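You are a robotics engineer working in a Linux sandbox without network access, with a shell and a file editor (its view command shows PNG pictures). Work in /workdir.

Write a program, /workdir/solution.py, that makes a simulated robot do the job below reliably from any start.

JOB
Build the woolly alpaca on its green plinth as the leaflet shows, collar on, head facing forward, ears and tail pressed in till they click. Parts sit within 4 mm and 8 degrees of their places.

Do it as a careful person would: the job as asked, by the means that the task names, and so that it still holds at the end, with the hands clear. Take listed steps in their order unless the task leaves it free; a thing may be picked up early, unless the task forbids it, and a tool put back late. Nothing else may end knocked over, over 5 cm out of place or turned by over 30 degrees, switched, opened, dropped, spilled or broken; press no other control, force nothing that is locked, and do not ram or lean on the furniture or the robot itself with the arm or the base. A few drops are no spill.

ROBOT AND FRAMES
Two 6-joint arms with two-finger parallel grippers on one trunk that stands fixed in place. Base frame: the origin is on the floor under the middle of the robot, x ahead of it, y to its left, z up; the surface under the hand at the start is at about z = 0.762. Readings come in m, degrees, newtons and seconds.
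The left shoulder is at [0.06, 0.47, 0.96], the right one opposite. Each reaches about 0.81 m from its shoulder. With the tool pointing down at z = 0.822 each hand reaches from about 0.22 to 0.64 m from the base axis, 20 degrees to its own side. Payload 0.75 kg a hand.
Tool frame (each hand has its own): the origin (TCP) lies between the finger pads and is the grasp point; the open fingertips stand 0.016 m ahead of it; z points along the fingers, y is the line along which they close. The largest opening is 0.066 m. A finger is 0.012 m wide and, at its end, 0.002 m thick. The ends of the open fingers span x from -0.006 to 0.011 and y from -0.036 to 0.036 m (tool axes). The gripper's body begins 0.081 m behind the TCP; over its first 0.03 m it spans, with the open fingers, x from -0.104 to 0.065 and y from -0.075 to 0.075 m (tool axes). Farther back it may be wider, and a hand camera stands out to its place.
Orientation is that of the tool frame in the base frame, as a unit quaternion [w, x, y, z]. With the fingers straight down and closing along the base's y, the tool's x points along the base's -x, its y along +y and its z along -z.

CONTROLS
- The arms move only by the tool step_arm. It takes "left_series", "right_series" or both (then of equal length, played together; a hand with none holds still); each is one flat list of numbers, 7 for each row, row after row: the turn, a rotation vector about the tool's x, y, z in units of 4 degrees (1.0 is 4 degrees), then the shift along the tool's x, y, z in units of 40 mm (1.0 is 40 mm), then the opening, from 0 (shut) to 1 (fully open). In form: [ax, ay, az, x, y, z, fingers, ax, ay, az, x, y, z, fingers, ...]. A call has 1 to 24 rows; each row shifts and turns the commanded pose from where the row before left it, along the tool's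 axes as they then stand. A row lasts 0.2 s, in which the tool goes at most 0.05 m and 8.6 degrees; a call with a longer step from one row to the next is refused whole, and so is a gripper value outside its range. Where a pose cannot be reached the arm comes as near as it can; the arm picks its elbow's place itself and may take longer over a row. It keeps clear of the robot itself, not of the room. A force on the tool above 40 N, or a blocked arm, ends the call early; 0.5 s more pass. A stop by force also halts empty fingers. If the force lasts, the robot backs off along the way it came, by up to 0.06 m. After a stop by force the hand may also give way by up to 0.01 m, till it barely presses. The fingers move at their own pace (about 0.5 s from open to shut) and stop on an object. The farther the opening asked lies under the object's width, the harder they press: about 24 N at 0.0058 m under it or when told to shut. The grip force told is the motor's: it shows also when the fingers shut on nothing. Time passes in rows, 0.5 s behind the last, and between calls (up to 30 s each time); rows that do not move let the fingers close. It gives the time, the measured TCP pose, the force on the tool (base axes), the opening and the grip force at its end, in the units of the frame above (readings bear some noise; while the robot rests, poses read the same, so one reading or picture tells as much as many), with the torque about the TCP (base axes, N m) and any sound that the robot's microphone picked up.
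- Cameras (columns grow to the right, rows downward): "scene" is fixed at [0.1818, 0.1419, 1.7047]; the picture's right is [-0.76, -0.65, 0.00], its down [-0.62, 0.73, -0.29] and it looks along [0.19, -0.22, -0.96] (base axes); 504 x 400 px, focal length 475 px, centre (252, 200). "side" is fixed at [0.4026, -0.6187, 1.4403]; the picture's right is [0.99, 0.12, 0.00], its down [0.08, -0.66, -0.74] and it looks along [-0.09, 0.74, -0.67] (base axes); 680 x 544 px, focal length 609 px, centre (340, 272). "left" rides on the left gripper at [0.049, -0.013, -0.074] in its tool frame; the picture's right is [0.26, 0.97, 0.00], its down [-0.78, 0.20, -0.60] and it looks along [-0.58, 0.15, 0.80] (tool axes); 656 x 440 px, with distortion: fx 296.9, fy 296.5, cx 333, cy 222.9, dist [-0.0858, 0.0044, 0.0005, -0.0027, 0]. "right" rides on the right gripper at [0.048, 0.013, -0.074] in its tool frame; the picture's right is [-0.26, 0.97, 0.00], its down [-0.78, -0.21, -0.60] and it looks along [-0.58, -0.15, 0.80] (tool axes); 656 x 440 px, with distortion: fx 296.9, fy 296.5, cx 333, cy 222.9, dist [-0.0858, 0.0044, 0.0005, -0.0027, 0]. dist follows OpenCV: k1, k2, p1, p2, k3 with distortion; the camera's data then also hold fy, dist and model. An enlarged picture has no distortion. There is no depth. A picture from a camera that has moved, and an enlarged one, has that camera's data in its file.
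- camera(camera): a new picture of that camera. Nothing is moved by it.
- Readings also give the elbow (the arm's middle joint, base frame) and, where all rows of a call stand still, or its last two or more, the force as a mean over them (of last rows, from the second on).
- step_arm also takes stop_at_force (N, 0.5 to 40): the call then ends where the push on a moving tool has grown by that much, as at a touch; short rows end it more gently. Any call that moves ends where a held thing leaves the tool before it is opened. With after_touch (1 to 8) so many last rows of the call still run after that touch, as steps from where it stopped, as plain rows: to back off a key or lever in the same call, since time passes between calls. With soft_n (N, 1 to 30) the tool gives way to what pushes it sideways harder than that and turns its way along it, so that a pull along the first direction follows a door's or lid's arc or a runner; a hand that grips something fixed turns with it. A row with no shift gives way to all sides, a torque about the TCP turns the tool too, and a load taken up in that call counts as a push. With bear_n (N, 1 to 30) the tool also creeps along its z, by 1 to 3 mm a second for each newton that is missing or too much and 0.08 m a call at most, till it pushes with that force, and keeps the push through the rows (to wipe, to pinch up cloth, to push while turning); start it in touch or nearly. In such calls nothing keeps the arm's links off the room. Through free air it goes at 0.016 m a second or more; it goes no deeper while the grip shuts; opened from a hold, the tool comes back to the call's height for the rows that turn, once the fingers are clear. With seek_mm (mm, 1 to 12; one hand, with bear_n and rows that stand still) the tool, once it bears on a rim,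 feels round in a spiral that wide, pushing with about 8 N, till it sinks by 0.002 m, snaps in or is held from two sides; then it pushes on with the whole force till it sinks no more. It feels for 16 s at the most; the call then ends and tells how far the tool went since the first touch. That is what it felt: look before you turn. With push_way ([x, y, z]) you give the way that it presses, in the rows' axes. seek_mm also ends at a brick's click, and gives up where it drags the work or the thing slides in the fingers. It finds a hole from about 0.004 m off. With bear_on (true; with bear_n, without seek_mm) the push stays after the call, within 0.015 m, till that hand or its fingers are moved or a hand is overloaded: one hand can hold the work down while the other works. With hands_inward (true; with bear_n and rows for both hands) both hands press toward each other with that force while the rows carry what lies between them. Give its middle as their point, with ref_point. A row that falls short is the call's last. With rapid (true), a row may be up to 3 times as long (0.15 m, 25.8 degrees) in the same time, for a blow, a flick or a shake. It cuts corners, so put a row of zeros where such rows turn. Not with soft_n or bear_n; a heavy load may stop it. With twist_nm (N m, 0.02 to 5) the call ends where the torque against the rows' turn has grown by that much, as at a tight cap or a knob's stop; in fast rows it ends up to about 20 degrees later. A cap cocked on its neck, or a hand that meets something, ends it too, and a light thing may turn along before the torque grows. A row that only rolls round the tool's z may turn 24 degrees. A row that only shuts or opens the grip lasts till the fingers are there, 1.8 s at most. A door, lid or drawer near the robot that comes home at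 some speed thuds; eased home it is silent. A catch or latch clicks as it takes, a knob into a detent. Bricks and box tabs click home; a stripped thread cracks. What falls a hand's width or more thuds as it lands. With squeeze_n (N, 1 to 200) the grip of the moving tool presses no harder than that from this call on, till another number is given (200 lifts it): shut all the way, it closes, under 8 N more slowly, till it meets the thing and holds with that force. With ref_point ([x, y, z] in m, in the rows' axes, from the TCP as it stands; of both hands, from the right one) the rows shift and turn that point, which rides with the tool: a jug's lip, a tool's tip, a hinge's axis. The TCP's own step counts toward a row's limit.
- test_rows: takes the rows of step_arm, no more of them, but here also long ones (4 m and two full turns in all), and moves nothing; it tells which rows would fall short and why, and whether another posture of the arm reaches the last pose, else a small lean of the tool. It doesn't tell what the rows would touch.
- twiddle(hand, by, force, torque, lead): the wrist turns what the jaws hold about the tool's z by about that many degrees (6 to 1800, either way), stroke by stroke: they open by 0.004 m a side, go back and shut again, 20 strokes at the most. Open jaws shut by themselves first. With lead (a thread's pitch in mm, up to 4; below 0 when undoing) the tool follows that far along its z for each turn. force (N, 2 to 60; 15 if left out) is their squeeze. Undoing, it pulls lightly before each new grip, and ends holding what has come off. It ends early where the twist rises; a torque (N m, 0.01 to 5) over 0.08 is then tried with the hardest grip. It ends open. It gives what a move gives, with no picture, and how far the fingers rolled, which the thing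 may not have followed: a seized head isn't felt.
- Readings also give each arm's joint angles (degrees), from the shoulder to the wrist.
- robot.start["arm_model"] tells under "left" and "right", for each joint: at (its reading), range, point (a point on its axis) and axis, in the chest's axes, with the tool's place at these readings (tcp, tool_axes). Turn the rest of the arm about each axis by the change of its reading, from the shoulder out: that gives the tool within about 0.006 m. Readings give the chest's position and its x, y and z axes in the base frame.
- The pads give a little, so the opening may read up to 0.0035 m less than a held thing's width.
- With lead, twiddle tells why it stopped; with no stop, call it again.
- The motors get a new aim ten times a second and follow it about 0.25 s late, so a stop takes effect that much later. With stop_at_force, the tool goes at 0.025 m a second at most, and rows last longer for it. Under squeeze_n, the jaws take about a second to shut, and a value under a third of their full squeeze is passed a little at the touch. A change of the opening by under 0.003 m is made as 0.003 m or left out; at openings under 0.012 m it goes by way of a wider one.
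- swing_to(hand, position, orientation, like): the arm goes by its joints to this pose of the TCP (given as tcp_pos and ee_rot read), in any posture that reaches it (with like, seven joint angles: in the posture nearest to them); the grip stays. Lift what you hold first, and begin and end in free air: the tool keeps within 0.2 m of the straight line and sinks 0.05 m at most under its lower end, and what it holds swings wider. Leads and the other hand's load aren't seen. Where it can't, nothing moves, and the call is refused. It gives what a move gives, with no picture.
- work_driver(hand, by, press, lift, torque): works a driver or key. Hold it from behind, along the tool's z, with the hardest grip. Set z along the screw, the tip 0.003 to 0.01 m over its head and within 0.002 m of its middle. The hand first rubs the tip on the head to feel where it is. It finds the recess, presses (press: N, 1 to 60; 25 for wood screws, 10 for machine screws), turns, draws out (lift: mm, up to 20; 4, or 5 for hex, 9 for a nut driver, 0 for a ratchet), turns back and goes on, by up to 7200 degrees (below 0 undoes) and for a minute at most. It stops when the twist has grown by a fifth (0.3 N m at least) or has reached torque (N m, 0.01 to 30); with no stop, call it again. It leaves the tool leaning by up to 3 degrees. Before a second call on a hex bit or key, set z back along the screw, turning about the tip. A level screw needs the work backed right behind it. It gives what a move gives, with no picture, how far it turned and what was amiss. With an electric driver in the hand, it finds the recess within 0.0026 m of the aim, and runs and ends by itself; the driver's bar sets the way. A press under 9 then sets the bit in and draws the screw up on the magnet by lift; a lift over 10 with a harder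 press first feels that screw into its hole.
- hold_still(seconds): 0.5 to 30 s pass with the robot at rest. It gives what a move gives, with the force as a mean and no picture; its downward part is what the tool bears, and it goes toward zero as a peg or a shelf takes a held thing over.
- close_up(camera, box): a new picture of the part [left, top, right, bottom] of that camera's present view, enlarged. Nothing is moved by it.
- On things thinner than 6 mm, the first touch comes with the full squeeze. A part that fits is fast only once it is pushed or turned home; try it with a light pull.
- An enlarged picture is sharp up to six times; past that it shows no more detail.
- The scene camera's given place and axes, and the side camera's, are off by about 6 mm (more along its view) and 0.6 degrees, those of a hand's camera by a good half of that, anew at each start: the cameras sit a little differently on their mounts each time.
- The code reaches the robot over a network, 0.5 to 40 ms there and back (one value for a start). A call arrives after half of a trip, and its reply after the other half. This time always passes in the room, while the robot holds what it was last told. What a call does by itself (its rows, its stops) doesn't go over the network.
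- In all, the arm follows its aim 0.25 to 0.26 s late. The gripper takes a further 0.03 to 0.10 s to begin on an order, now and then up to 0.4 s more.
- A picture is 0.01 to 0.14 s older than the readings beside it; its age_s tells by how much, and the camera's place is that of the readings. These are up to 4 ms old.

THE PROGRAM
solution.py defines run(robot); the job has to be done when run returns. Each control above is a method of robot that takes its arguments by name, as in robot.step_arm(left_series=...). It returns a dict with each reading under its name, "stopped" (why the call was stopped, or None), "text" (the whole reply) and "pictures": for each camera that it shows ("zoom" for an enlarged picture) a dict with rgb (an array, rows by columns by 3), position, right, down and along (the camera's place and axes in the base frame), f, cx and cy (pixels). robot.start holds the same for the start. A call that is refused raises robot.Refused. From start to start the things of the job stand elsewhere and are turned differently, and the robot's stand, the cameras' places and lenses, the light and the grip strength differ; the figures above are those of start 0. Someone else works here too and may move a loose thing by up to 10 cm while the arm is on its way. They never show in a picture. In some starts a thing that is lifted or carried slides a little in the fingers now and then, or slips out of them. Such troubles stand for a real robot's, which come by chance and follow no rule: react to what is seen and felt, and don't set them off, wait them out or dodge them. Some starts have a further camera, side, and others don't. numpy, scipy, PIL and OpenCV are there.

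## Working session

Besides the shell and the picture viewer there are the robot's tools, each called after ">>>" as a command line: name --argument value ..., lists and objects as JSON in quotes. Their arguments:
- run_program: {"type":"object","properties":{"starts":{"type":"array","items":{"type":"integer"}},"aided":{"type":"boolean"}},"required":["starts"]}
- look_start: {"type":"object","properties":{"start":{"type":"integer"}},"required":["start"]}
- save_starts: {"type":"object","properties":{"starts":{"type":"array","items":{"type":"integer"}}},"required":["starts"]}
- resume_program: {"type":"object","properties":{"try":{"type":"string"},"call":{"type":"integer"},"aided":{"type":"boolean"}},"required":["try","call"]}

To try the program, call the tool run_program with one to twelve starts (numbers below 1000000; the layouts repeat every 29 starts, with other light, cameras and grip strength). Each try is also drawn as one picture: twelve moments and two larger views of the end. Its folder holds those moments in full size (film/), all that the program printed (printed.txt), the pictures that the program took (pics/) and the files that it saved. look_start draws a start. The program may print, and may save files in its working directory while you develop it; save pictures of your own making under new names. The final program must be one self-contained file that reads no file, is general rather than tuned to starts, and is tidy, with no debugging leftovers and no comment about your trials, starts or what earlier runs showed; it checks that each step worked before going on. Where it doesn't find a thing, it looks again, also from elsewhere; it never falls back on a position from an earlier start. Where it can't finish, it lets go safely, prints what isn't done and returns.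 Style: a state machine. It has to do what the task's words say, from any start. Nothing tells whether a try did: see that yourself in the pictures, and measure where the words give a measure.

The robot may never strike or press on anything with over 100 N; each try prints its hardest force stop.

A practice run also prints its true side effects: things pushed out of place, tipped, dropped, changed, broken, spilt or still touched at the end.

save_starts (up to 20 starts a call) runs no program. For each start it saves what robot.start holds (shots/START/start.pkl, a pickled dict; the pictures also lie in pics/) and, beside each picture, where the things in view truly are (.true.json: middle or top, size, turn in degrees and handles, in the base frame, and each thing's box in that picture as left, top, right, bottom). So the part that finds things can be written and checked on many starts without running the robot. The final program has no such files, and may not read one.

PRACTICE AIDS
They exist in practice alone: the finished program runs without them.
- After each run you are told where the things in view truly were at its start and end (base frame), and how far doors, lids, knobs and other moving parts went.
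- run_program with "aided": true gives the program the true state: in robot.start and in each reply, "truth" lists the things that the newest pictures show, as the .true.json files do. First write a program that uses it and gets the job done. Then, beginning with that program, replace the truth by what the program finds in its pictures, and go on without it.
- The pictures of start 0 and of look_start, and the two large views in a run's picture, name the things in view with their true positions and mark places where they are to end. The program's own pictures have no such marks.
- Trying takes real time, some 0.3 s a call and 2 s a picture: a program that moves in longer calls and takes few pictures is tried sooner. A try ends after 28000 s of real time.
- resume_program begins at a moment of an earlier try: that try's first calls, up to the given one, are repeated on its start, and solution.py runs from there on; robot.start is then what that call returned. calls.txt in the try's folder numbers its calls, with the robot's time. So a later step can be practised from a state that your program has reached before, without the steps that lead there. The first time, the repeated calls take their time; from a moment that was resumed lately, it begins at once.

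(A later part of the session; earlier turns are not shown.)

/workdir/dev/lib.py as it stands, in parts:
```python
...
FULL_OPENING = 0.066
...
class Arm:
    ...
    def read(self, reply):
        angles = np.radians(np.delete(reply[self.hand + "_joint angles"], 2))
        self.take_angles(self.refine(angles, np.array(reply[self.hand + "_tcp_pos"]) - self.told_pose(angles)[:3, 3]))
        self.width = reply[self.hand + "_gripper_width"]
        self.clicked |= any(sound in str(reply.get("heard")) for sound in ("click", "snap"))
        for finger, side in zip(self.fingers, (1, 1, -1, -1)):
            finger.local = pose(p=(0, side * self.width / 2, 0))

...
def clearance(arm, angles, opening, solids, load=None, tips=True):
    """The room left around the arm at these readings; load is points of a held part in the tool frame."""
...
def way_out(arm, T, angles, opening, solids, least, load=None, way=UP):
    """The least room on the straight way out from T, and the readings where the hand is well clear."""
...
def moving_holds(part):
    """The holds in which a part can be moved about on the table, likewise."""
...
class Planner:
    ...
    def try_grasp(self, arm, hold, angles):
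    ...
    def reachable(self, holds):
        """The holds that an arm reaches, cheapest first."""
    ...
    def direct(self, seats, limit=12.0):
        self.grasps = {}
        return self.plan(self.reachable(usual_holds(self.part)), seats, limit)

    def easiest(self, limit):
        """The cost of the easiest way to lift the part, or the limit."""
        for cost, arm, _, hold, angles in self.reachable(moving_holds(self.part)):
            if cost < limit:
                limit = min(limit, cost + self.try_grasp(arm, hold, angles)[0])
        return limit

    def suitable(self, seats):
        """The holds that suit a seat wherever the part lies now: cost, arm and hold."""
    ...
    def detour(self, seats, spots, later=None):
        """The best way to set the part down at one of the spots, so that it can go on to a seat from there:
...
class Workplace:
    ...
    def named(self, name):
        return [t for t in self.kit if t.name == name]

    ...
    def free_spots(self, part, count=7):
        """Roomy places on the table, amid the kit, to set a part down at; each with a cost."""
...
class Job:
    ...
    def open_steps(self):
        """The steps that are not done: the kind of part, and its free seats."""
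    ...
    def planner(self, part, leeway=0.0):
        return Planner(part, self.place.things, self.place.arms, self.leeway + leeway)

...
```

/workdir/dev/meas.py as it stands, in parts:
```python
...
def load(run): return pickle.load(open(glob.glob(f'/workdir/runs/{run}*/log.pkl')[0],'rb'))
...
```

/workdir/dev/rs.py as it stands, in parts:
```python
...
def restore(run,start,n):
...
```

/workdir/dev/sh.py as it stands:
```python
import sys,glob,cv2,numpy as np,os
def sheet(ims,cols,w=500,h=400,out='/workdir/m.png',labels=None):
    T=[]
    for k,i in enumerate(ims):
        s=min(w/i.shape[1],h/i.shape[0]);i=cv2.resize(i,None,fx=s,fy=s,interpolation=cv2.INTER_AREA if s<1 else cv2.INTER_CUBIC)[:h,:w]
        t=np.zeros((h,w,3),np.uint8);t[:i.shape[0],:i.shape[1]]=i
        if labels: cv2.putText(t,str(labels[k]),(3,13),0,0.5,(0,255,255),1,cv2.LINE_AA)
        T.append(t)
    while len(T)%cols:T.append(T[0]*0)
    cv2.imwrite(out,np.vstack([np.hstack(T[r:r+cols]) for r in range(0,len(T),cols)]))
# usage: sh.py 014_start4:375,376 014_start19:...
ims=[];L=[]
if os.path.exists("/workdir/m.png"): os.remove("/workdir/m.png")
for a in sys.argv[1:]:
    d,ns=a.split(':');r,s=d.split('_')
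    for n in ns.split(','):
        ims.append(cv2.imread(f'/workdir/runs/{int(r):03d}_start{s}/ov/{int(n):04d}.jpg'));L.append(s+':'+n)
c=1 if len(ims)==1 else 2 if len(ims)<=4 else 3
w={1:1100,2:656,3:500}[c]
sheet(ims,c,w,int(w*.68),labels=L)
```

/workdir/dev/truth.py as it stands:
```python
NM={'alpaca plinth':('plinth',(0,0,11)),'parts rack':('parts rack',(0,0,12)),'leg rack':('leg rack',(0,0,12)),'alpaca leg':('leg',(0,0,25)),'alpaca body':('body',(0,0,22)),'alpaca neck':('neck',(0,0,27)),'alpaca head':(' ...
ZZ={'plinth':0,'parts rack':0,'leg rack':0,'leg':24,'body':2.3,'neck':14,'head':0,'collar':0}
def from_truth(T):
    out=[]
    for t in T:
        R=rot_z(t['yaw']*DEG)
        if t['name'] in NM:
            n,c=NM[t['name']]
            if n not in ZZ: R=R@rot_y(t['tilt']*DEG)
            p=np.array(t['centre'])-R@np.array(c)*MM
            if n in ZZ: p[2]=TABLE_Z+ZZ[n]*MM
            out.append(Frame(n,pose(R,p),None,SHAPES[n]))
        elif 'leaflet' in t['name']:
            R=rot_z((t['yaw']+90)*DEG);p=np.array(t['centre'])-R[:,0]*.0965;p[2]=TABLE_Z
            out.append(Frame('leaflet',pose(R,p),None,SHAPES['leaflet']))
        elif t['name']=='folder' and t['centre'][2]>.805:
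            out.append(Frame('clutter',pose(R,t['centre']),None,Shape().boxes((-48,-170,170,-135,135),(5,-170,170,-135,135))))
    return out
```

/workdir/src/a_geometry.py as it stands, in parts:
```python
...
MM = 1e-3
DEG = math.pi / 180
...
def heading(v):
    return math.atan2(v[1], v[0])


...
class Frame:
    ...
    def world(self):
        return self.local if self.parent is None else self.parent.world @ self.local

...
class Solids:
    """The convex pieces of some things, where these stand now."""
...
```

View /workdir/m.png

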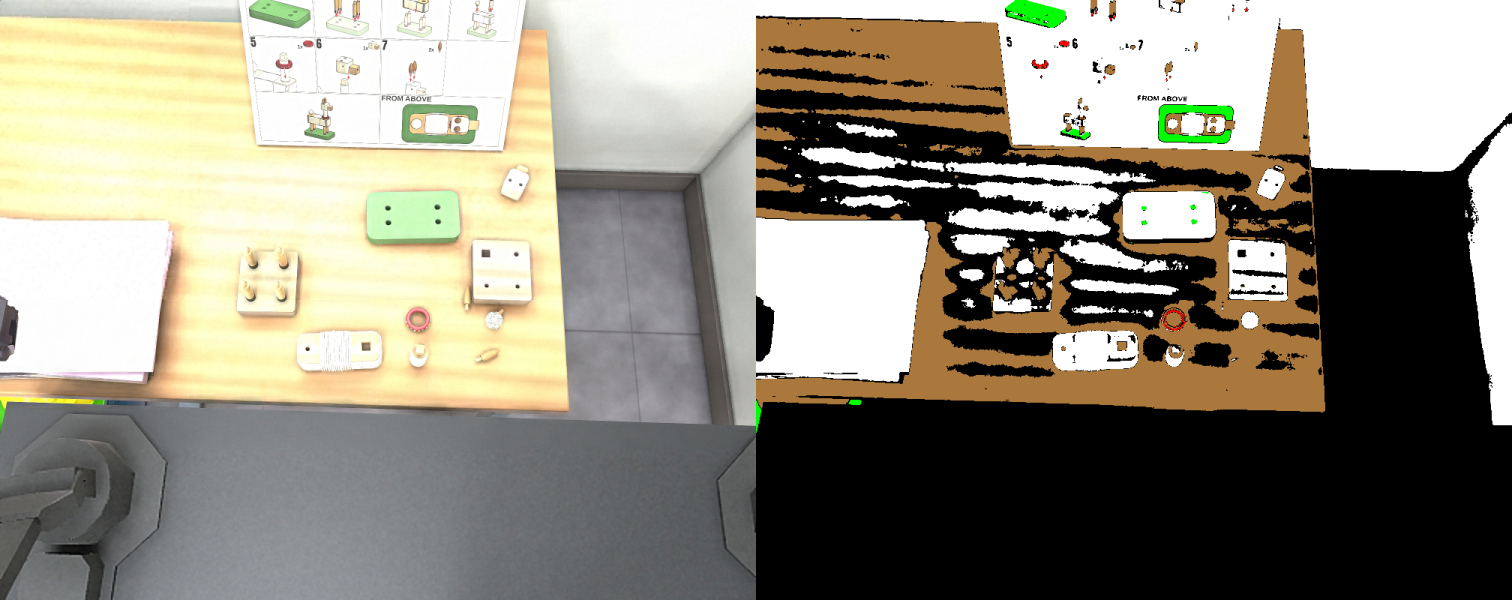

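```bash
cd /workdir && ls runs/022_start101/pics | head -30; python3 - <<'E'
import glob,cv2,numpy as np
fs=sorted(glob.glob('/workdir/runs/022_start101/pics/*.png'))[:16]
ims=[cv2.resize(cv2.imread(f),(378,300)) for f in fs]
for f,i in zip(fs,ims): cv2.putText(i,f[-16:],(3,13),0,.5,(0,0,255),1);print(f[-16:],i.reshape(-1,3).mean(0).round(),np.median(i.reshape(-1,3),0))
cv2.imwrite('/workdir/m.png',np.vstack([np.hstack(ims[k:k+4]) for k in range(0,16,4)]))
E
```

```text
000_left.json
000_left.png
000_right.json
000_right.png
000_scene.json
000_scene.png
000_side.json
000_side.png
004_scene.json
004_scene.png
005_zoom.json
005_zoom.png
006_zoom.json
006_zoom.png
007_zoom.json
007_zoom.png
008_zoom.json
008_zoom.png
009_zoom.json
009_zoom.png
010_zoom.json
010_zoom.png
011_zoom.json
011_zoom.png
012_zoom.json
012_zoom.png
013_zoom.json
013_zoom.png
014_zoom.json
014_zoom.png
ics/000_left.png [ 88.  99. 116.] [ 80. 109. 135.]
cs/000_right.png [100. 114. 126.] [107. 129. 135.]
cs/000_scene.png [167. 181. 183.] [160. 169. 170.]
ics/000_side.png [104. 115. 128.] [ 94. 122. 136.]
cs/004_scene.png [169. 187. 190.] [170. 210. 221.]
ics/005_zoom.png [157. 167. 177.] [113. 156. 195.]
ics/006_zoom.png [200. 222. 235.] [245. 252. 254.]
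ics/007_zoom.png [173. 232. 249.] [176. 236. 254.]
ics/008_zoom.png [148. 182. 203.] [145. 198. 251.]
ics/009_zoom.png [203. 219. 227.] [251. 253. 253.]
ics/010_zoom.png [161. 214. 228.] [162. 224. 254.]
ics/011_zoom.png [137. 175. 203.] [143. 197. 252.]
ics/012_zoom.png [196. 202. 201.] [198. 204. 203.]
ics/013_zoom.png [157. 158. 160.] [162. 157. 158.]
ics/014_zoom.png [148. 147. 149.] [158. 153. 155.]
ics/017_left.png [ 90. 104. 115.] [ 90. 119. 130.]
```

View /workdir/m.png

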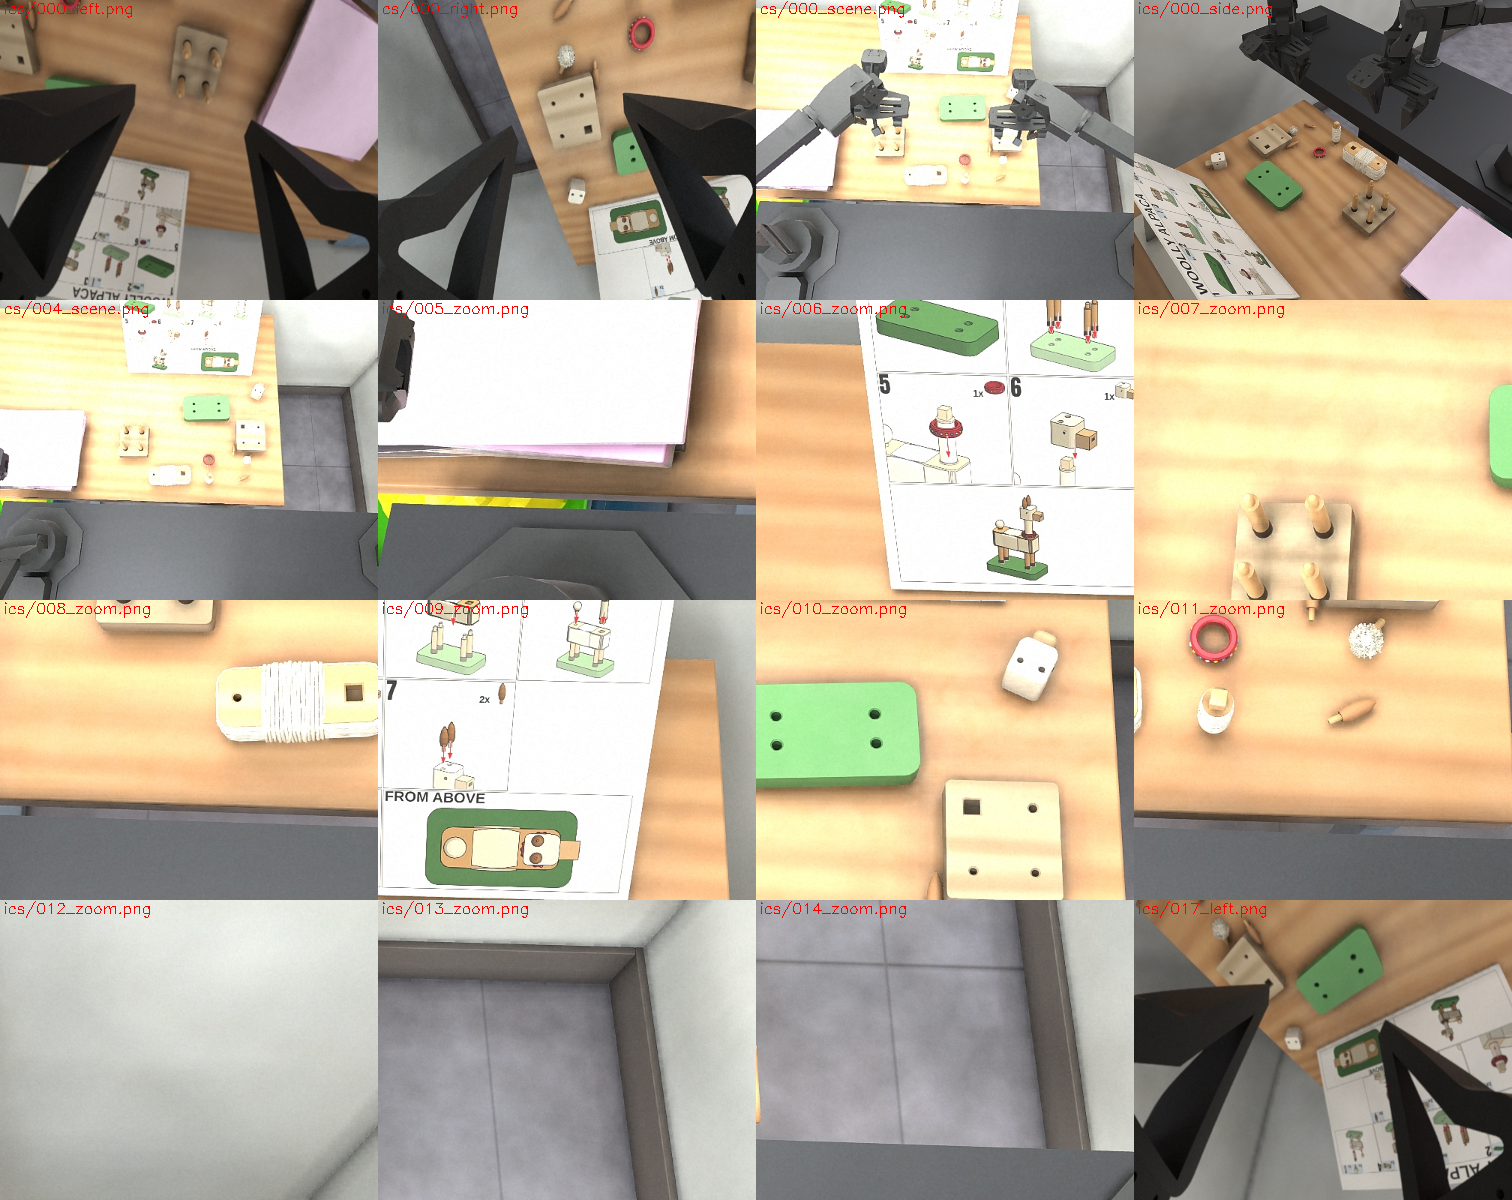

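```bash
cd /workdir && awk -F'[][]' '$2>=425 && $2<=482' runs/022_start102/trace.txt | grep -v "  n " | cut -c1-230; echo; awk -F'[][]' '$2<=72' runs/022_start102/trace.txt | grep -E "locate|PLAN|==" | cut -c1-150 | head -40
```

```text
[430] == CHECK
[432] study [431, 432] *plinth=0.91 *collar=0.93 [-0.2  0.1 -0.   0.   0.  -0.1] [ 0.6  0.9  0.3  0.4  0.2 -0.1] 0.2s
[432] RESULT collar True [-0.9 -0.7  0.3] 0.45 click False misses 0
[432] == CHOOSE
[432] == FORESEE
[432] == CHOOSE
[432] PLAN head left to head [ 0.  0. 56.] tilt 23 open 56 w 34 0.0s
[432] == REACH
[433] travel left [37. 42. 76.  2. 39. -9.] err [ 0.1 -0.3  0.2 -0.1 -0.1  0.1] 0.4s
[434] study [434] *head=0.13 [-5.1 -7.5  0.   0.  -0.  -1. ] 0.3s
[434] == SURVEY
[449] study [449] *plinth=0.98 *leg rack=0.68 *parts rack=0.81 *ear=0.75 *ear=0.66 [-0.  -0.   0.  -0.   0.   0.1] [ 0.  0.  0. -0.  0. -0.] 0.7s
[449] socket head False
[449] locate head 1 0.94 True [514.  47. 781.] tilt 0
[449] == CHOOSE
[449] == SURVEY
[462] study [462] *plinth=0.98 *leg rack=0.68 *parts rack=0.81 *head=0.91 *ear=0.74 *ear=0.66 [-0. -0. -0. -0. -0.  0.] [ 0.  0. -0.  0. -0. -0.] 1.0s
[462] == CHOOSE
[462] == EXAMINE
[463] travel left [ 38.  49.  45.   7.  77. -36.] err [ 0.2  0.2 -0.5 -0.2  0.5  0.5] 0.0s
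[464] study [464] *head=0.95 [ 0.1  0.3  0.  -0.  -0.  -0.1] 0.0s
[464] == CHOOSE
[464] == SURVEY
[478] study [478] *plinth=0.98 *leg rack=0.68 *parts rack=0.81 *head=0.92 *ear=0.74 *ear=0.64 [-0. -0.  0.  0. -0.  0.] [ 0. -0.  0.  0. -0. -0.] 0.7s
[478] == CHOOSE
[478] == EXAMINE
[479] travel left [ 38.  49.  45.   7.  77. -36.] err [ 0.1 -0.2  1.1 -0.2 -0.6 -0.2] 0.0s
[480] study [480] *head=0.95 [ 0.   0.3  0.  -0.  -0.   0. ] 0.0s
[480] == CHOOSE
[480] == SURVEY

[0] == SURVEY
[15] locate plinth 1 0.95 True [387.   3. 762.] tilt 0
[15] locate body 1 0.94 True [319. 248. 795.] tilt 0
[15] locate leg rack 1 0.86 True [487. 216. 762.] tilt 0
[15] locate parts rack 1 0.88 True [ 415. -105.  762.] tilt 0
[15] locate head 1 0.98 True [262.   7. 781.] tilt 0
[15] locate leaflet 1 0.99 True [605.  60. 762.] tilt 0
[15] locate collar 1 0.94 True [532. -54. 769.] tilt 0
[15] locate neck 1 0.94 True [ 492. -130.  812.] tilt 0
[15] locate tail 3 0.72 True [538.  32. 774.] tilt 69
[15] locate ear 3 0.83 True [345. 125. 768.] tilt 90
[15] locate ear 3 0.67 True [ 321. -133.  768.] tilt 90
[41] == CHOOSE
[41] == FORESEE
[41] == EXAMINE
[43] == CHOOSE
[43] == FORESEE
[43] PLAN head left to table [531. 115. 762.] tilt 8 open 56 w 34 31.4s
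[43] == REACH
[52] == TAKE
[56] == CARRY
[57] == ALIGN
[64] == INSERT
[65] == RELEASE
[69] == CHECK
[70] == CHOOSE
[70] == FORESEE
[70] == CHOOSE
[70] PLAN leg left to leg [ 40. -13.  22.] tilt 30 open 36 w 14 1.8s
[70] == REACH
```

```bash
cd /workdir && awk -F'[][]' '$2>=540 && $2<=722' runs/022_start107/trace.txt | grep -v "  n \|travel\|settle" | cut -c1-200 | head -120
```

```text
[545] == PRESS
[546] grip 22.40 22.70
[553] grip 0.00 6.20
[556] REPLY snap None
[557] REPLY None stopped in row 2 (right hand): the held thing left the tool; the commanded pose is now the measured one
[557] HALTED stopped in row 2 (right hand): the held thing left the tool; the commanded pose is now the measured one
[557] == RECOVER
[558] grip 0.00 0.00
[564] == SURVEY
[578] study [578] *plinth=0.96 *leg rack=0.78 *parts rack=0.85 [ 0.  0.  0.  0.  0. -0.] [ 0.2  0.2  0.   0.  -0.  -0. ] 0.3s
[578] socket ear True
[578] socket ear False
[578] locate ear 3 0.52 False [ 0.  0. 13.] tilt 0
[580] study [580]  0.1s
[580] socket ear False
[580] locate ear 3 0.45 False [ 0.  0. 13.] tilt 0
[582] study [582]  0.0s
[582] socket ear False
[582] locate ear 3 0.00 False [ 0.  0. 13.] tilt 0
[584] study [584]  0.0s
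[584] socket ear False
[584] locate ear 3 0.62 True [465. -71. 768.] tilt 90
[584] == CHOOSE
[584] PLAN ear left to ear [ -5. -10.  32.] tilt 75 open 34 w 12 0.1s
[584] == REACH
[586] study [586] *ear=0.93 [ 0. -0. -0. -0. -0. -0.] [-0.1 -0.1 -0.4  0.1 -0.4  0. ] 0.0s
[590] study [590] *ear=0.93 [-0.  0. -0. -0. -0.  0.] [ 0.1  0.  -0.1  0.2  0.2  0.1] 0.0s
[592] == TAKE
[593] grip 0.00 10.80
[593] == INSERT
[593] == PRESS
[594] grip 22.40 22.70
[598] grip 0.00 8.20
[607] == RELEASE
[608] grip 22.40 22.00
[612] == CHECK
[613] study [613] *ear=0.93 [-1.4  1.4  0.  -0.  -0.   1.4] [-2.4  1.7  0.5 -0.2 -0.7  1.7] 0.0s
[613] RESULT ear False [0.1 0.  0.5] 0.67 click False misses 0
[613] == CHOOSE
[613] PLAN ear left to ear [ -5. -10.  32.] tilt 75 open 34 w 12 0.1s
[613] == REACH
[615] study [615] *ear=0.93 [ 0.6 -0.6 -0.  -0.   0.  -0.9] [ 1.2 -0.8 -0.2  0.3 -0.2 -1. ] 0.0s
[618] study [618] *ear=0.91 [-0.4 -0.   0.   0.  -0.  -0.4] [ 0.  -0.1 -0.2  0.5  0.7 -0.2] 0.0s
[622] == TAKE
[623] grip 0.00 10.80
[623] == INSERT
[623] == PRESS
[624] grip 22.40 22.70
[628] grip 0.00 8.20
[637] == RELEASE
[638] grip 22.40 21.80
[641] == CHECK
[642] study [642] *ear=0.92 [-0.8  0.   0.   0.  -0.   0.6] [-1.3  0.2  0.3 -0.1 -0.7  0.7] 0.0s
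[642] RESULT ear False [-0.  -0.1  0.3] 0.70 click False misses 0
[642] == CHOOSE
[642] PLAN ear left to ear [ -5. -10.  32.] tilt 75 open 34 w 12 0.1s
[642] == REACH
[644] study [644] *ear=0.94 [ 0.5 -0.6 -0.  -0.   0.  -0.7] [ 1.1 -0.7  0.   0.  -0.4 -1. ] 0.0s
[647] study [647] *ear=0.92 [-0.5  0.1  0.   0.  -0.  -0.5] [-0.1  0.1 -0.1  0.6  0.8 -0.2] 0.0s
[650] == TAKE
[651] grip 0.00 10.80
[651] == INSERT
[651] == PRESS
[652] grip 22.40 22.70
[658] grip 0.00 8.70
[667] == RELEASE
[668] grip 22.40 22.70
[672] == CHECK
[673] study [673] *ear=0.90 [-0.6  0.7  0.  -0.  -0.   0.4] [-0.8  0.8  0.7  0.3 -0.4  0.3] 0.0s
[673] RESULT ear False [ 0.1 -0.   0.7] 0.48 click False misses 0
[673] == CHOOSE
[673] PLAN ear left to ear [ -5. -10.  32.] tilt 75 open 34 w 12 0.1s
[673] == REACH
[675] study [675] *ear=0.94 [ 0.7 -0.5 -0.  -0.   0.  -0. ] [ 0.8 -0.6 -0.4  0.1 -0.2 -0.1] 0.0s
[678] study [678] *ear=0.92 [-0.4  0.  -0.   0.  -0.  -0.4] [-0.  -0.  -0.1  0.3  0.4  0. ] 0.0s
[681] == TAKE
[682] grip 0.00 10.80
[682] == INSERT
[682] == PRESS
[683] grip 22.40 22.70
[687] grip 0.00 8.20
[696] == RELEASE
[697] grip 22.40 22.20
[701] == CHECK
[702] study [702] *ear=0.92 [-0.7  1.1  0.  -0.  -0.   0.8] [-1.3  1.4  0.8  0.1 -0.5  0.9] 0.0s
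[702] RESULT ear True [ 0.1 -0.   0.8] 0.53 click False misses 0
[702] == CHOOSE
[702] == EXAMINE
[704] study [704] *ear=0.69 [ 0.6 -1.   0.  -0.   0.  -4.9] 0.3s
[704] study [704] *ear=0.71 [-0.1 -0.   0.   0.  -0.  -0.1] 0.3s
[704] study [704] *ear=0.54 [ 1.5 -0.4  0.   0.   0.   2.1] 0.3s
[704] == CHOOSE
[704] == SURVEY
[718] study [718] *plinth=0.94 *leg rack=0.79 *parts rack=0.85 *ear=0.73 [-0.  0.  0.  0.  0. -0.] [ 1.1 -3.1  0.  -0.  -0.  -6.4] 0.5s
[718] == CHOOSE
[718] == EXAMINE
[720] study [720] *ear=0.72 [-1.5  3.2  0.  -0.  -0.   6.4] 0.4s
[720] == CHOOSE
[720] == SURVEY
```

```bash
cd /workdir && python3 dev/sh.py 22_102:449,464 22_107:718,720; awk -F'[][]' '$2<=70' runs/022_start107/trace.txt | grep -E "locate|PLAN|==|study" | cut -c1-170 | head -50; grep -n "FORESEE" -A1 runs/022_start107/trace.txt | grep -v FORESEE | grep -v "^--" | tr '\n' ' '
```

```text
[0] == SURVEY
[15] study [15]  0.0s
[15] locate plinth 1 0.97 True [453.  54. 762.] tilt 0
[15] locate body 1 0.93 True [375. 234. 795.] tilt 0
[15] locate leg rack 1 0.83 True [526. 205. 762.] tilt 0
[15] locate parts rack 1 0.92 True [ 468. -125.  762.] tilt 0
[15] locate head 1 0.95 True [380. -32. 781.] tilt 0
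[15] locate leaflet 1 0.99 True [647.  84. 762.] tilt 0
[15] locate collar 1 0.86 True [ 342. -132.  769.] tilt 0
[15] locate neck 1 0.85 True [ 567. -179.  812.] tilt 0
[15] locate tail 3 0.68 True [ 573. -121.  774.] tilt 69
[15] locate ear 3 0.74 True [ 373. -195.  768.] tilt 90
[15] locate ear 3 0.54 False [ 0.  0. 13.] tilt 0
[15] study [15] *plinth=0.94 *body=0.88 *leg rack=0.74 *parts rack=0.86 *head=0.93 *collar=0.77 *neck=0.80 *tail=0.67 *ear=0.66 [ 0.1 -0.2  0.   0.  -0.1 -0.2] [-0.  -0.3
[15] locate ear 3 0.54 False [ 0.  0. 13.] tilt 0
[41] study [41]  0.1s
[41] locate ear 3 0.00 False [ 0.  0. 13.] tilt 0
[43] study [43] leg rack=0.48 0.0s
[43] locate ear 3 0.38 False [ 0.  0. 13.] tilt 0
[45] study [45]  0.0s
[45] locate ear 3 0.00 False [ 0.  0. 13.] tilt 0
[47] study [47]  0.0s
[47] locate ear 3 0.59 False [ 0.  0. 13.] tilt 0
[49] study [49]  0.0s
[49] locate ear 3 0.58 False [ 0.  0. 13.] tilt 0
[51] study [51]  0.0s
[51] locate ear 3 0.46 False [ 0.  0. 13.] tilt 0
[53] study [53]  0.0s
[53] locate ear 3 0.46 False [ 0.  0. 13.] tilt 0
[55] study [55]  0.0s
[55] locate ear 3 0.58 False [ 0.  0. 13.] tilt 0
[57] study [57]  0.0s
[57] locate ear 3 0.38 False [ 0.  0. 13.] tilt 0
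[59] study [59]  0.0s
[59] locate ear 3 0.38 False [ 0.  0. 13.] tilt 0
[61] study [61]  0.0s
[61] locate ear 3 0.33 False [ 0.  0. 13.] tilt 0
[63] study [63]  0.0s
[63] locate ear 3 0.54 False [ 0.  0. 13.] tilt 0
[65] study [65]  0.0s
[65] locate ear 3 0.00 False [ 0.  0. 13.] tilt 0
[67] study [67] parts rack=0.53 0.1s
[67] locate ear 3 0.39 False [ 0.  0. 13.] tilt 0
[67] == CHOOSE
[67] == FORESEE
[67] == CHOOSE
[67] PLAN leg left to leg [-40. -13.  22.] tilt 30 open 36 w 14 1.2s
[67] == REACH
[69] study [69] *leg rack=0.83 *leg=0.89 [-0.1 -0.  -0.  -0.  -0.   0. ] [-0.1 -0.1  0.1 -0.3 -0.   0. ] 0.0s
96-[67] == CHOOSE 320-[249] == CHOOSE 369-[287] == CHOOSE 435-[342] == CHOOSE 490-[386] == CHOOSE 553-[439] == CHOOSE 
```

View /workdir/m.png

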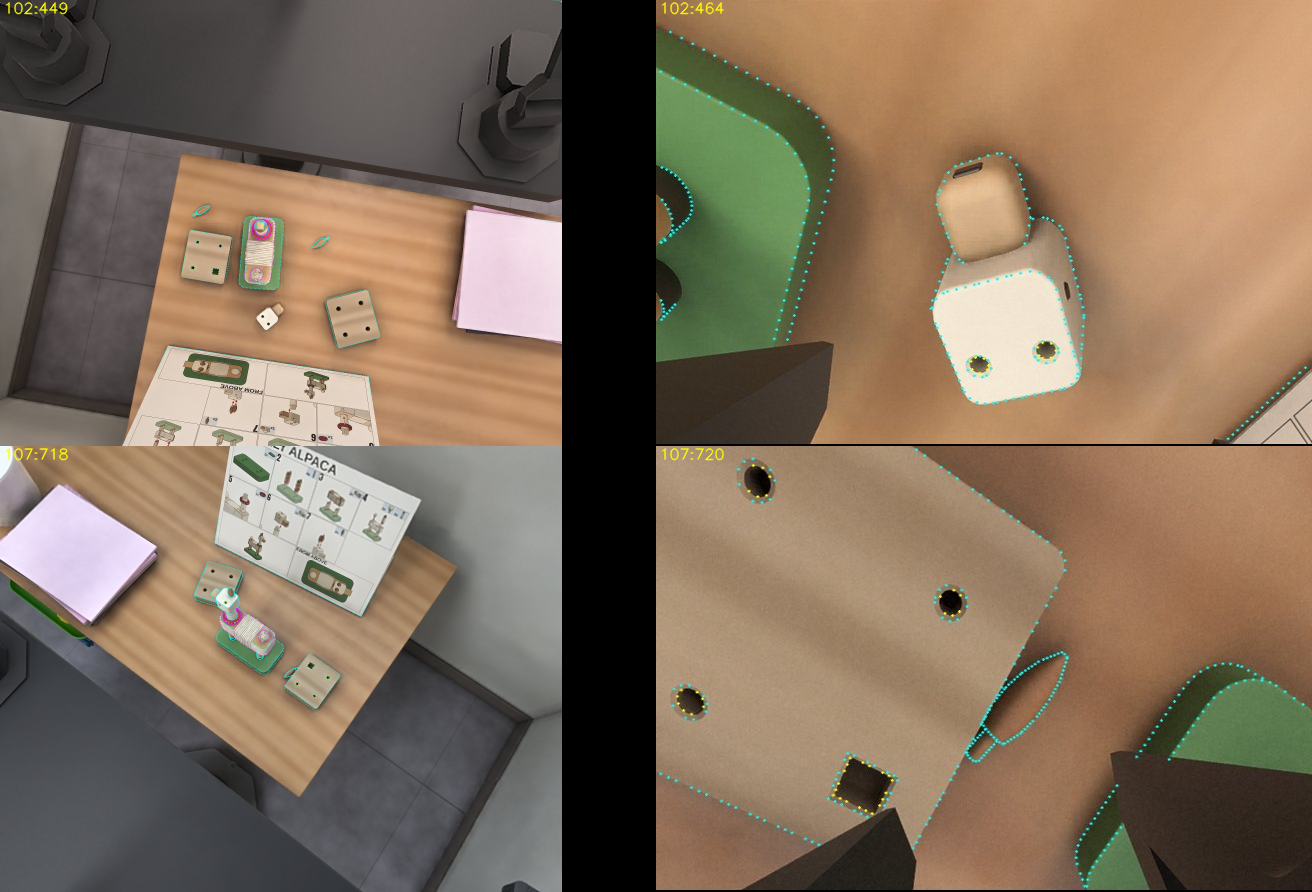

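```bash
cd /workdir && cat > dev/p1.py <<'E'
exec(open('/workdir/dev/rs.py').read())
job,w,shots,t=restore(22,102,464)
part=w.named('head')[0];name,seats=job.open_steps()[0];print(name,len(seats),part.world[:3,3],heading(part.world[:3,0])/DEG)
for lee in (0,2*MM):
    job.leeway=lee;P=job.planner(part)
    print('direct',P.direct(seats,14)[0],'easiest',P.easiest(20))
    H=P.reachable(moving_holds(part));print(len(H))
    for cost,arm,key,hold,angles in H[:40]:
        T=part.world@hold.pose
        room,hover=way_out(arm,T,angles,min((hold.width+9)*MM,FULL_OPENING),P.all,0.03)
        rooms={x.name:round(clearance(arm,angles,min((hold.width+9)*MM,FULL_OPENING),Solids([x]),tips=False)/MM,1) for x in P.others}
        if lee==0: print('%.1f'%cost,arm.hand,hold.width,T[:3,2].round(2),np.degrees(angles).round(),'%.1f'%P.try_grasp(arm,hold,angles)[0],'%.1f'%(room/MM),{k:v for k,v in rooms.items() if v<1})
    print('suitable',[(round(c,1),a.hand) for c,a,h in P.suitable(seats)])
    sp=w.free_spots(part);print(sp)
    print('detour',P.detour(seats,sp)[0],P.detour([],sp)[0])
E
python3 dev/p1.py
```

```text
head 1 [0.52 0.05 0.76] 138.43262199650098
direct 14 easiest 20
15
0.1 left 34.0 [ 0.19 -0.17 -0.97] [44. 57. 51. -3. 56.  4.] inf -inf {'body': np.float64(-14.8), 'tail': np.float64(-6.2)}
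0.1 left 34.0 [ 0.29 -0.25 -0.92] [44. 52. 64. -4. 41.  5.] inf -inf {'body': np.float64(-18.0), 'tail': np.float64(-2.4)}
0.1 left 34.0 [ 0.37 -0.33 -0.87] [44. 48. 73. -5. 27.  5.] inf -inf {'body': np.float64(-15.5), 'tail': np.float64(-2.9)}
0.6 left 34.0 [ 0.1  -0.09 -0.99] [44. 66. 32. -3. 73.  4.] inf -inf {'body': np.float64(-8.4)}
0.9 left 34.0 [ 0.46 -0.4  -0.79] [44. 46. 81. -7. 14.  8.] inf -inf {'body': np.float64(-16.2), 'tail': np.float64(-5.4)}
1.0 left 34.0 [ 0.65 -0.57 -0.5 ] [ 45.  47.  96.   2. -24.  -2.] inf -inf {'plinth': np.float64(-0.2), 'body': np.float64(-8.8)}
1.2 left 34.0 [ 0.69 -0.61 -0.38] [ 45.  49.  98.   1. -35.  -0.] inf -inf {'plinth': np.float64(-10.5), 'body': np.float64(-10.5), 'leg rack': np.float64(-10.5), 'parts rack': np.float64(-10.5), 'leaflet': np.float64(-10.5), 'collar': np.float64(-10.5), 'neck': np.float64(-10.5), 'tail': np.float64(-10.5), 'ear': np.float64(-10.5), 'leg': np.float64(-10.5), 'clutter': np.float64(-10.5), 'unseen': np.float64(-10.5)}
1.6 left 34.0 [ 0.72 -0.64 -0.26] [ 45.  52.  98.   0. -47.   0.] inf -inf {'plinth': np.float64(-23.6), 'body': np.float64(-23.6), 'leg rack': np.float64(-23.6), 'parts rack': np.float64(-23.6), 'leaflet': np.float64(-23.6), 'collar': np.float64(-23.6), 'neck': np.float64(-23.6), 'tail': np.float64(-23.6), 'ear': np.float64(-23.6), 'leg': np.float64(-23.6), 'clutter': np.float64(-23.6), 'unseen': np.float64(-23.6)}
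1.6 left 34.0 [ 0.59 -0.53 -0.61] [ 45.  45.  92.   7. -11.  -6.] inf -inf {'body': np.float64(-15.2)}
2.0 left 34.0 [ 0.74 -0.66 -0.13] [ 45.  56.  98.  -0. -57.   1.] inf -inf {'plinth': np.float64(-36.0), 'body': np.float64(-36.0), 'leg rack': np.float64(-36.0), 'parts rack': np.float64(-36.0), 'leaflet': np.float64(-36.0), 'collar': np.float64(-36.0), 'neck': np.float64(-36.0), 'tail': np.float64(-36.0), 'ear': np.float64(-36.0), 'leg': np.float64(-36.0), 'clutter': np.float64(-36.0), 'unseen': np.float64(-36.0)}
2.4 left 34.0 [ 0.75 -0.66  0.  ] [ 45.  60.  95.  -0. -67.   1.] inf -inf {'plinth': np.float64(-47.6), 'body': np.float64(-47.6), 'leg rack': np.float64(-47.6), 'parts rack': np.float64(-47.6), 'leaflet': np.float64(-47.6), 'collar': np.float64(-47.6), 'neck': np.float64(-47.6), 'tail': np.float64(-47.6), 'ear': np.float64(-47.6), 'leg': np.float64(-47.6), 'clutter': np.float64(-47.6), 'unseen': np.float64(-47.6)}
2.6 right 55.0 [ 0.39  0.44 -0.81] [49. 61. 51. -1. 31.  1.] inf -inf {'body': np.float64(-21.2), 'tail': np.float64(-12.1), 'leg': np.float64(-8.5)}
2.7 right 55.0 [ 0.33  0.37 -0.87] [49. 65. 40. -0. 44.  0.] inf -inf {'body': np.float64(-17.3), 'tail': np.float64(-12.1), 'leg': np.float64(-11.9)}
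3.0 right 55.0 [ 0.44  0.5  -0.74] [49. 58. 60. -2. 19.  2.] inf -inf {'body': np.float64(-22.3), 'tail': np.float64(-14.8), 'leg': np.float64(-12.0)}
4.4 left 34.0 [ 0.46 -0.4  -0.79] [ 44.  46.  82. 172. -16.   8.] inf -inf {'body': np.float64(-18.3)}
suitable [(np.float64(7.6), 'left'), (np.float64(5.5), 'left'), (np.float64(3.7), 'left'), (np.float64(2.5), 'left'), (np.float64(1.8), 'left'), (np.float64(1.0), 'left'), (np.float64(0.9), 'left'), (np.float64(0.8), 'left'), (np.float64(0.2), 'left'), (np.float64(0.3), 'left'), (np.float64(1.0), 'left'), (np.float64(2.3), 'left'), (np.float64(4.1), 'left'), (np.float64(6.0), 'left'), (np.float64(7.5), 'right'), (np.float64(5.6), 'right'), (np.float64(3.7), 'right'), (np.float64(2.4), 'right'), (np.float64(1.8), 'right'), (np.float64(1.0), 'right'), (np.float64(1.3), 'right'), (np.float64(1.3), 'right'), (np.float64(0.2), 'right'), (np.float64(0.2), 'right'), (np.float64(0.9), 'right'), (np.float64(2.3), 'right'), (np.float64(4.2), 'right'), (np.float64(5.9), 'right')]
[(np.float64(1.660110286250559), array([0.52, 0.1 , 0.77])), (np.float64(2.1896194760045087), array([0.42, 0.12, 0.77])), (np.float64(2.4274331310131667), array([0.53, 0.03, 0.77])), (np.float64(2.9395856160767337), array([0.38, 0.19, 0.77])), (np.float64(3.120096585451146), array([0.33, 0.24, 0.77])), (np.float64(3.3812835399835404), array([0.27, 0.1 , 0.77])), (np.float64(3.593404228037648), array([ 0.53, -0.05,  0.77]))]
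detour 16.0 16.0
direct 14 easiest 20
15
suitable [(np.float64(7.6), 'left'), (np.float64(5.5), 'left'), (np.float64(3.7), 'left'), (np.float64(2.5), 'left'), (np.float64(1.8), 'left'), (np.float64(1.0), 'left'), (np.float64(0.9), 'left'), (np.float64(0.8), 'left'), (np.float64(0.2), 'left'), (np.float64(0.3), 'left'), (np.float64(1.0), 'left'), (np.float64(2.3), 'left'), (np.float64(4.1), 'left'), (np.float64(6.0), 'left'), (np.float64(7.5), 'right'), (np.float64(5.6), 'right'), (np.float64(3.7), 'right'), (np.float64(2.4), 'right'), (np.float64(1.8), 'right'), (np.float64(1.0), 'right'), (np.float64(1.3), 'right'), (np.float64(1.3), 'right'), (np.float64(0.2), 'right'), (np.float64(0.2), 'right'), (np.float64(0.9), 'right'), (np.float64(2.3), 'right'), (np.float64(4.2), 'right'), (np.float64(5.9), 'right')]
[(np.float64(1.660110286250559), array([0.52, 0.1 , 0.77])), (np.float64(2.1896194760045087), array([0.42, 0.12, 0.77])), (np.float64(2.4274331310131667), array([0.53, 0.03, 0.77])), (np.float64(2.9395856160767337), array([0.38, 0.19, 0.77])), (np.float64(3.120096585451146), array([0.33, 0.24, 0.77])), (np.float64(3.3812835399835404), array([0.27, 0.1 , 0.77])), (np.float64(3.593404228037648), array([ 0.53, -0.05,  0.77]))]
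detour 16.0 16.0
```

>>> save_starts --starts '[200,201,202,203,204,205,206,207,208,209,210,211,212,213,214,215,216,217,218,219]'

```text
shots/200: start.pkl, pics/000_scene.true.json, pics/000_right.true.json, pics/000_left.true.json, pics/000_side.true.json
shots/201: start.pkl, pics/000_scene.true.json, pics/000_right.true.json, pics/000_left.true.json, pics/000_side.true.json
shots/202: start.pkl, pics/000_scene.true.json, pics/000_right.true.json, pics/000_left.true.json, pics/000_side.true.json
shots/203: start.pkl, pics/000_scene.true.json, pics/000_right.true.json, pics/000_left.true.json, pics/000_side.true.json
shots/204: start.pkl, pics/000_scene.true.json, pics/000_right.true.json, pics/000_left.true.json, pics/000_side.true.json
shots/205: start.pkl, pics/000_scene.true.json, pics/000_right.true.json, pics/000_left.true.json, pics/000_side.true.json
shots/206: start.pkl, pics/000_scene.true.json, pics/000_right.true.json, pics/000_left.true.json, pics/000_side.true.json
shots/207: start.pkl, pics/000_scene.true.json, pics/000_right.true.json, pics/000_left.true.json, pics/000_side.true.json
shots/208: start.pkl, pics/000_scene.true.json, pics/000_right.true.json, pics/000_left.true.json, pics/000_side.true.json
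shots/209: start.pkl, pics/000_scene.true.json, pics/000_right.true.json, pics/000_left.true.json, pics/000_side.true.json
shots/210: start.pkl, pics/000_scene.true.json, pics/000_right.true.json, pics/000_left.true.json, pics/000_side.true.json
shots/211: start.pkl, pics/000_scene.true.json, pics/000_right.true.json, pics/000_left.true.json, pics/000_side.true.json
shots/212: start.pkl, pics/000_scene.true.json, pics/000_right.true.json, pics/000_left.true.json, pics/000_side.true.json
shots/213: start.pkl, pics/000_scene.true.json, pics/000_right.true.json, pics/000_left.true.json, pics/000_side.true.json
shots/214: start.pkl, pics/000_scene.true.json, pics/000_right.true.json, pics/000_left.true.json, pics/000_side.true.json
shots/215: start.pkl, pics/000_scene.true.json, pics/000_right.true.json, pics/000_left.true.json, pics/000_side.true.json
shots/216: start.pkl, pics/000_scene.true.json, pics/000_right.true.json, pics/000_left.true.json, pics/000_side.true.json
shots/217: start.pkl, pics/000_scene.true.json, pics/000_right.true.json, pics/000_left.true.json, pics/000_side.true.json
shots/218: start.pkl, pics/000_scene.true.json, pics/000_right.true.json, pics/000_left.true.json, pics/000_side.true.json
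shots/219: start.pkl, pics/000_scene.true.json, pics/000_right.true.json, pics/000_left.true.json, pics/000_side.true.json
```

>>> save_starts --starts '[220,221,222,223,224,225,226,227,228,229,230,231,232,233,234,235,236,237,238,239]'

```text
shots/220: start.pkl, pics/000_scene.true.json, pics/000_right.true.json, pics/000_left.true.json, pics/000_side.true.json
shots/221: start.pkl, pics/000_scene.true.json, pics/000_right.true.json, pics/000_left.true.json, pics/000_side.true.json
shots/222: start.pkl, pics/000_scene.true.json, pics/000_right.true.json, pics/000_left.true.json, pics/000_side.true.json
shots/223: start.pkl, pics/000_scene.true.json, pics/000_right.true.json, pics/000_left.true.json, pics/000_side.true.json
shots/224: start.pkl, pics/000_scene.true.json, pics/000_right.true.json, pics/000_left.true.json, pics/000_side.true.json
shots/225: start.pkl, pics/000_scene.true.json, pics/000_right.true.json, pics/000_left.true.json, pics/000_side.true.json
shots/226: start.pkl, pics/000_scene.true.json, pics/000_right.true.json, pics/000_left.true.json, pics/000_side.true.json
shots/227: start.pkl, pics/000_scene.true.json, pics/000_right.true.json, pics/000_left.true.json, pics/000_side.true.json
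shots/228: start.pkl, pics/000_scene.true.json, pics/000_right.true.json, pics/000_left.true.json, pics/000_side.true.json
shots/229: start.pkl, pics/000_scene.true.json, pics/000_right.true.json, pics/000_left.true.json, pics/000_side.true.json
shots/230: start.pkl, pics/000_scene.true.json, pics/000_right.true.json, pics/000_left.true.json, pics/000_side.true.json
shots/231: start.pkl, pics/000_scene.true.json, pics/000_right.true.json, pics/000_left.true.json, pics/000_side.true.json
shots/232: start.pkl, pics/000_scene.true.json, pics/000_right.true.json, pics/000_left.true.json, pics/000_side.true.json
shots/233: start.pkl, pics/000_scene.true.json, pics/000_right.true.json, pics/000_left.true.json, pics/000_side.true.json
shots/234: start.pkl, pics/000_scene.true.json, pics/000_right.true.json, pics/000_left.true.json, pics/000_side.true.json
shots/235: start.pkl, pics/000_scene.true.json, pics/000_right.true.json, pics/000_left.true.json, pics/000_side.true.json
shots/236: start.pkl, pics/000_scene.true.json, pics/000_right.true.json, pics/000_left.true.json, pics/000_side.true.json
shots/237: start.pkl, pics/000_scene.true.json, pics/000_right.true.json, pics/000_left.true.json, pics/000_side.true.json
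shots/238: start.pkl, pics/000_scene.true.json, pics/000_right.true.json, pics/000_left.true.json, pics/000_side.true.json
shots/239: start.pkl, pics/000_scene.true.json, pics/000_right.true.json, pics/000_left.true.json, pics/000_side.true.json
```

>>> save_starts --starts '[240,241,242,243,244,245,246,247,248,249,250,251,252,253,254,255,256,257,258,259]'

```text
shots/240: start.pkl, pics/000_scene.true.json, pics/000_right.true.json, pics/000_left.true.json, pics/000_side.true.json
shots/241: start.pkl, pics/000_scene.true.json, pics/000_right.true.json, pics/000_left.true.json, pics/000_side.true.json
shots/242: start.pkl, pics/000_scene.true.json, pics/000_right.true.json, pics/000_left.true.json, pics/000_side.true.json
shots/243: start.pkl, pics/000_scene.true.json, pics/000_right.true.json, pics/000_left.true.json, pics/000_side.true.json
shots/244: start.pkl, pics/000_scene.true.json, pics/000_right.true.json, pics/000_left.true.json, pics/000_side.true.json
shots/245: start.pkl, pics/000_scene.true.json, pics/000_right.true.json, pics/000_left.true.json, pics/000_side.true.json
shots/246: start.pkl, pics/000_scene.true.json, pics/000_right.true.json, pics/000_left.true.json, pics/000_side.true.json
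shots/247: start.pkl, pics/000_scene.true.json, pics/000_right.true.json, pics/000_left.true.json, pics/000_side.true.json
shots/248: start.pkl, pics/000_scene.true.json, pics/000_right.true.json, pics/000_left.true.json, pics/000_side.true.json
shots/249: start.pkl, pics/000_scene.true.json, pics/000_right.true.json, pics/000_left.true.json, pics/000_side.true.json
shots/250: start.pkl, pics/000_scene.true.json, pics/000_right.true.json, pics/000_left.true.json, pics/000_side.true.json
shots/251: start.pkl, pics/000_scene.true.json, pics/000_right.true.json, pics/000_left.true.json, pics/000_side.true.json
shots/252: start.pkl, pics/000_scene.true.json, pics/000_right.true.json, pics/000_left.true.json, pics/000_side.true.json
shots/253: start.pkl, pics/000_scene.true.json, pics/000_right.true.json, pics/000_left.true.json, pics/000_side.true.json
shots/254: start.pkl, pics/000_scene.true.json, pics/000_right.true.json, pics/000_left.true.json, pics/000_side.true.json
shots/255: start.pkl, pics/000_scene.true.json, pics/000_right.true.json, pics/000_left.true.json, pics/000_side.true.json
shots/256: start.pkl, pics/000_scene.true.json, pics/000_right.true.json, pics/000_left.true.json, pics/000_side.true.json
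shots/257: start.pkl, pics/000_scene.true.json, pics/000_right.true.json, pics/000_left.true.json, pics/000_side.true.json
shots/258: start.pkl, pics/000_scene.true.json, pics/000_right.true.json, pics/000_left.true.json, pics/000_side.true.json
shots/259: start.pkl, pics/000_scene.true.json, pics/000_right.true.json, pics/000_left.true.json, pics/000_side.true.json
```

```bash
cd /workdir && cat > dev/light.py <<'E'
import sys,pickle,cv2,numpy as np
ims=[]
for n in range(int(sys.argv[1]),int(sys.argv[2])):
    s=pickle.load(open(f'/workdir/shots/{n}/start.pkl','rb'));p=s['pictures']
    i=cv2.resize(np.ascontiguousarray(p['scene']['rgb'][:,:,::-1]),(150,119),interpolation=cv2.INTER_AREA)
    h=np.hstack([cv2.resize(np.ascontiguousarray(p[k]['rgb'][:,:,::-1]),(75,50),interpolation=cv2.INTER_AREA) for k in('left','right')])
    i=np.vstack([i,h]);cv2.putText(i,'%d/%d'%(n,n%29),(3,13),0,.45,(255,0,0),1,cv2.LINE_AA);ims.append(i)
cv2.imwrite('/workdir/m.png',np.vstack([np.hstack(ims[k:k+10]) for k in range(0,len(ims),10)]))
E
python3 dev/light.py 200 260
```

```text
(no output)
```

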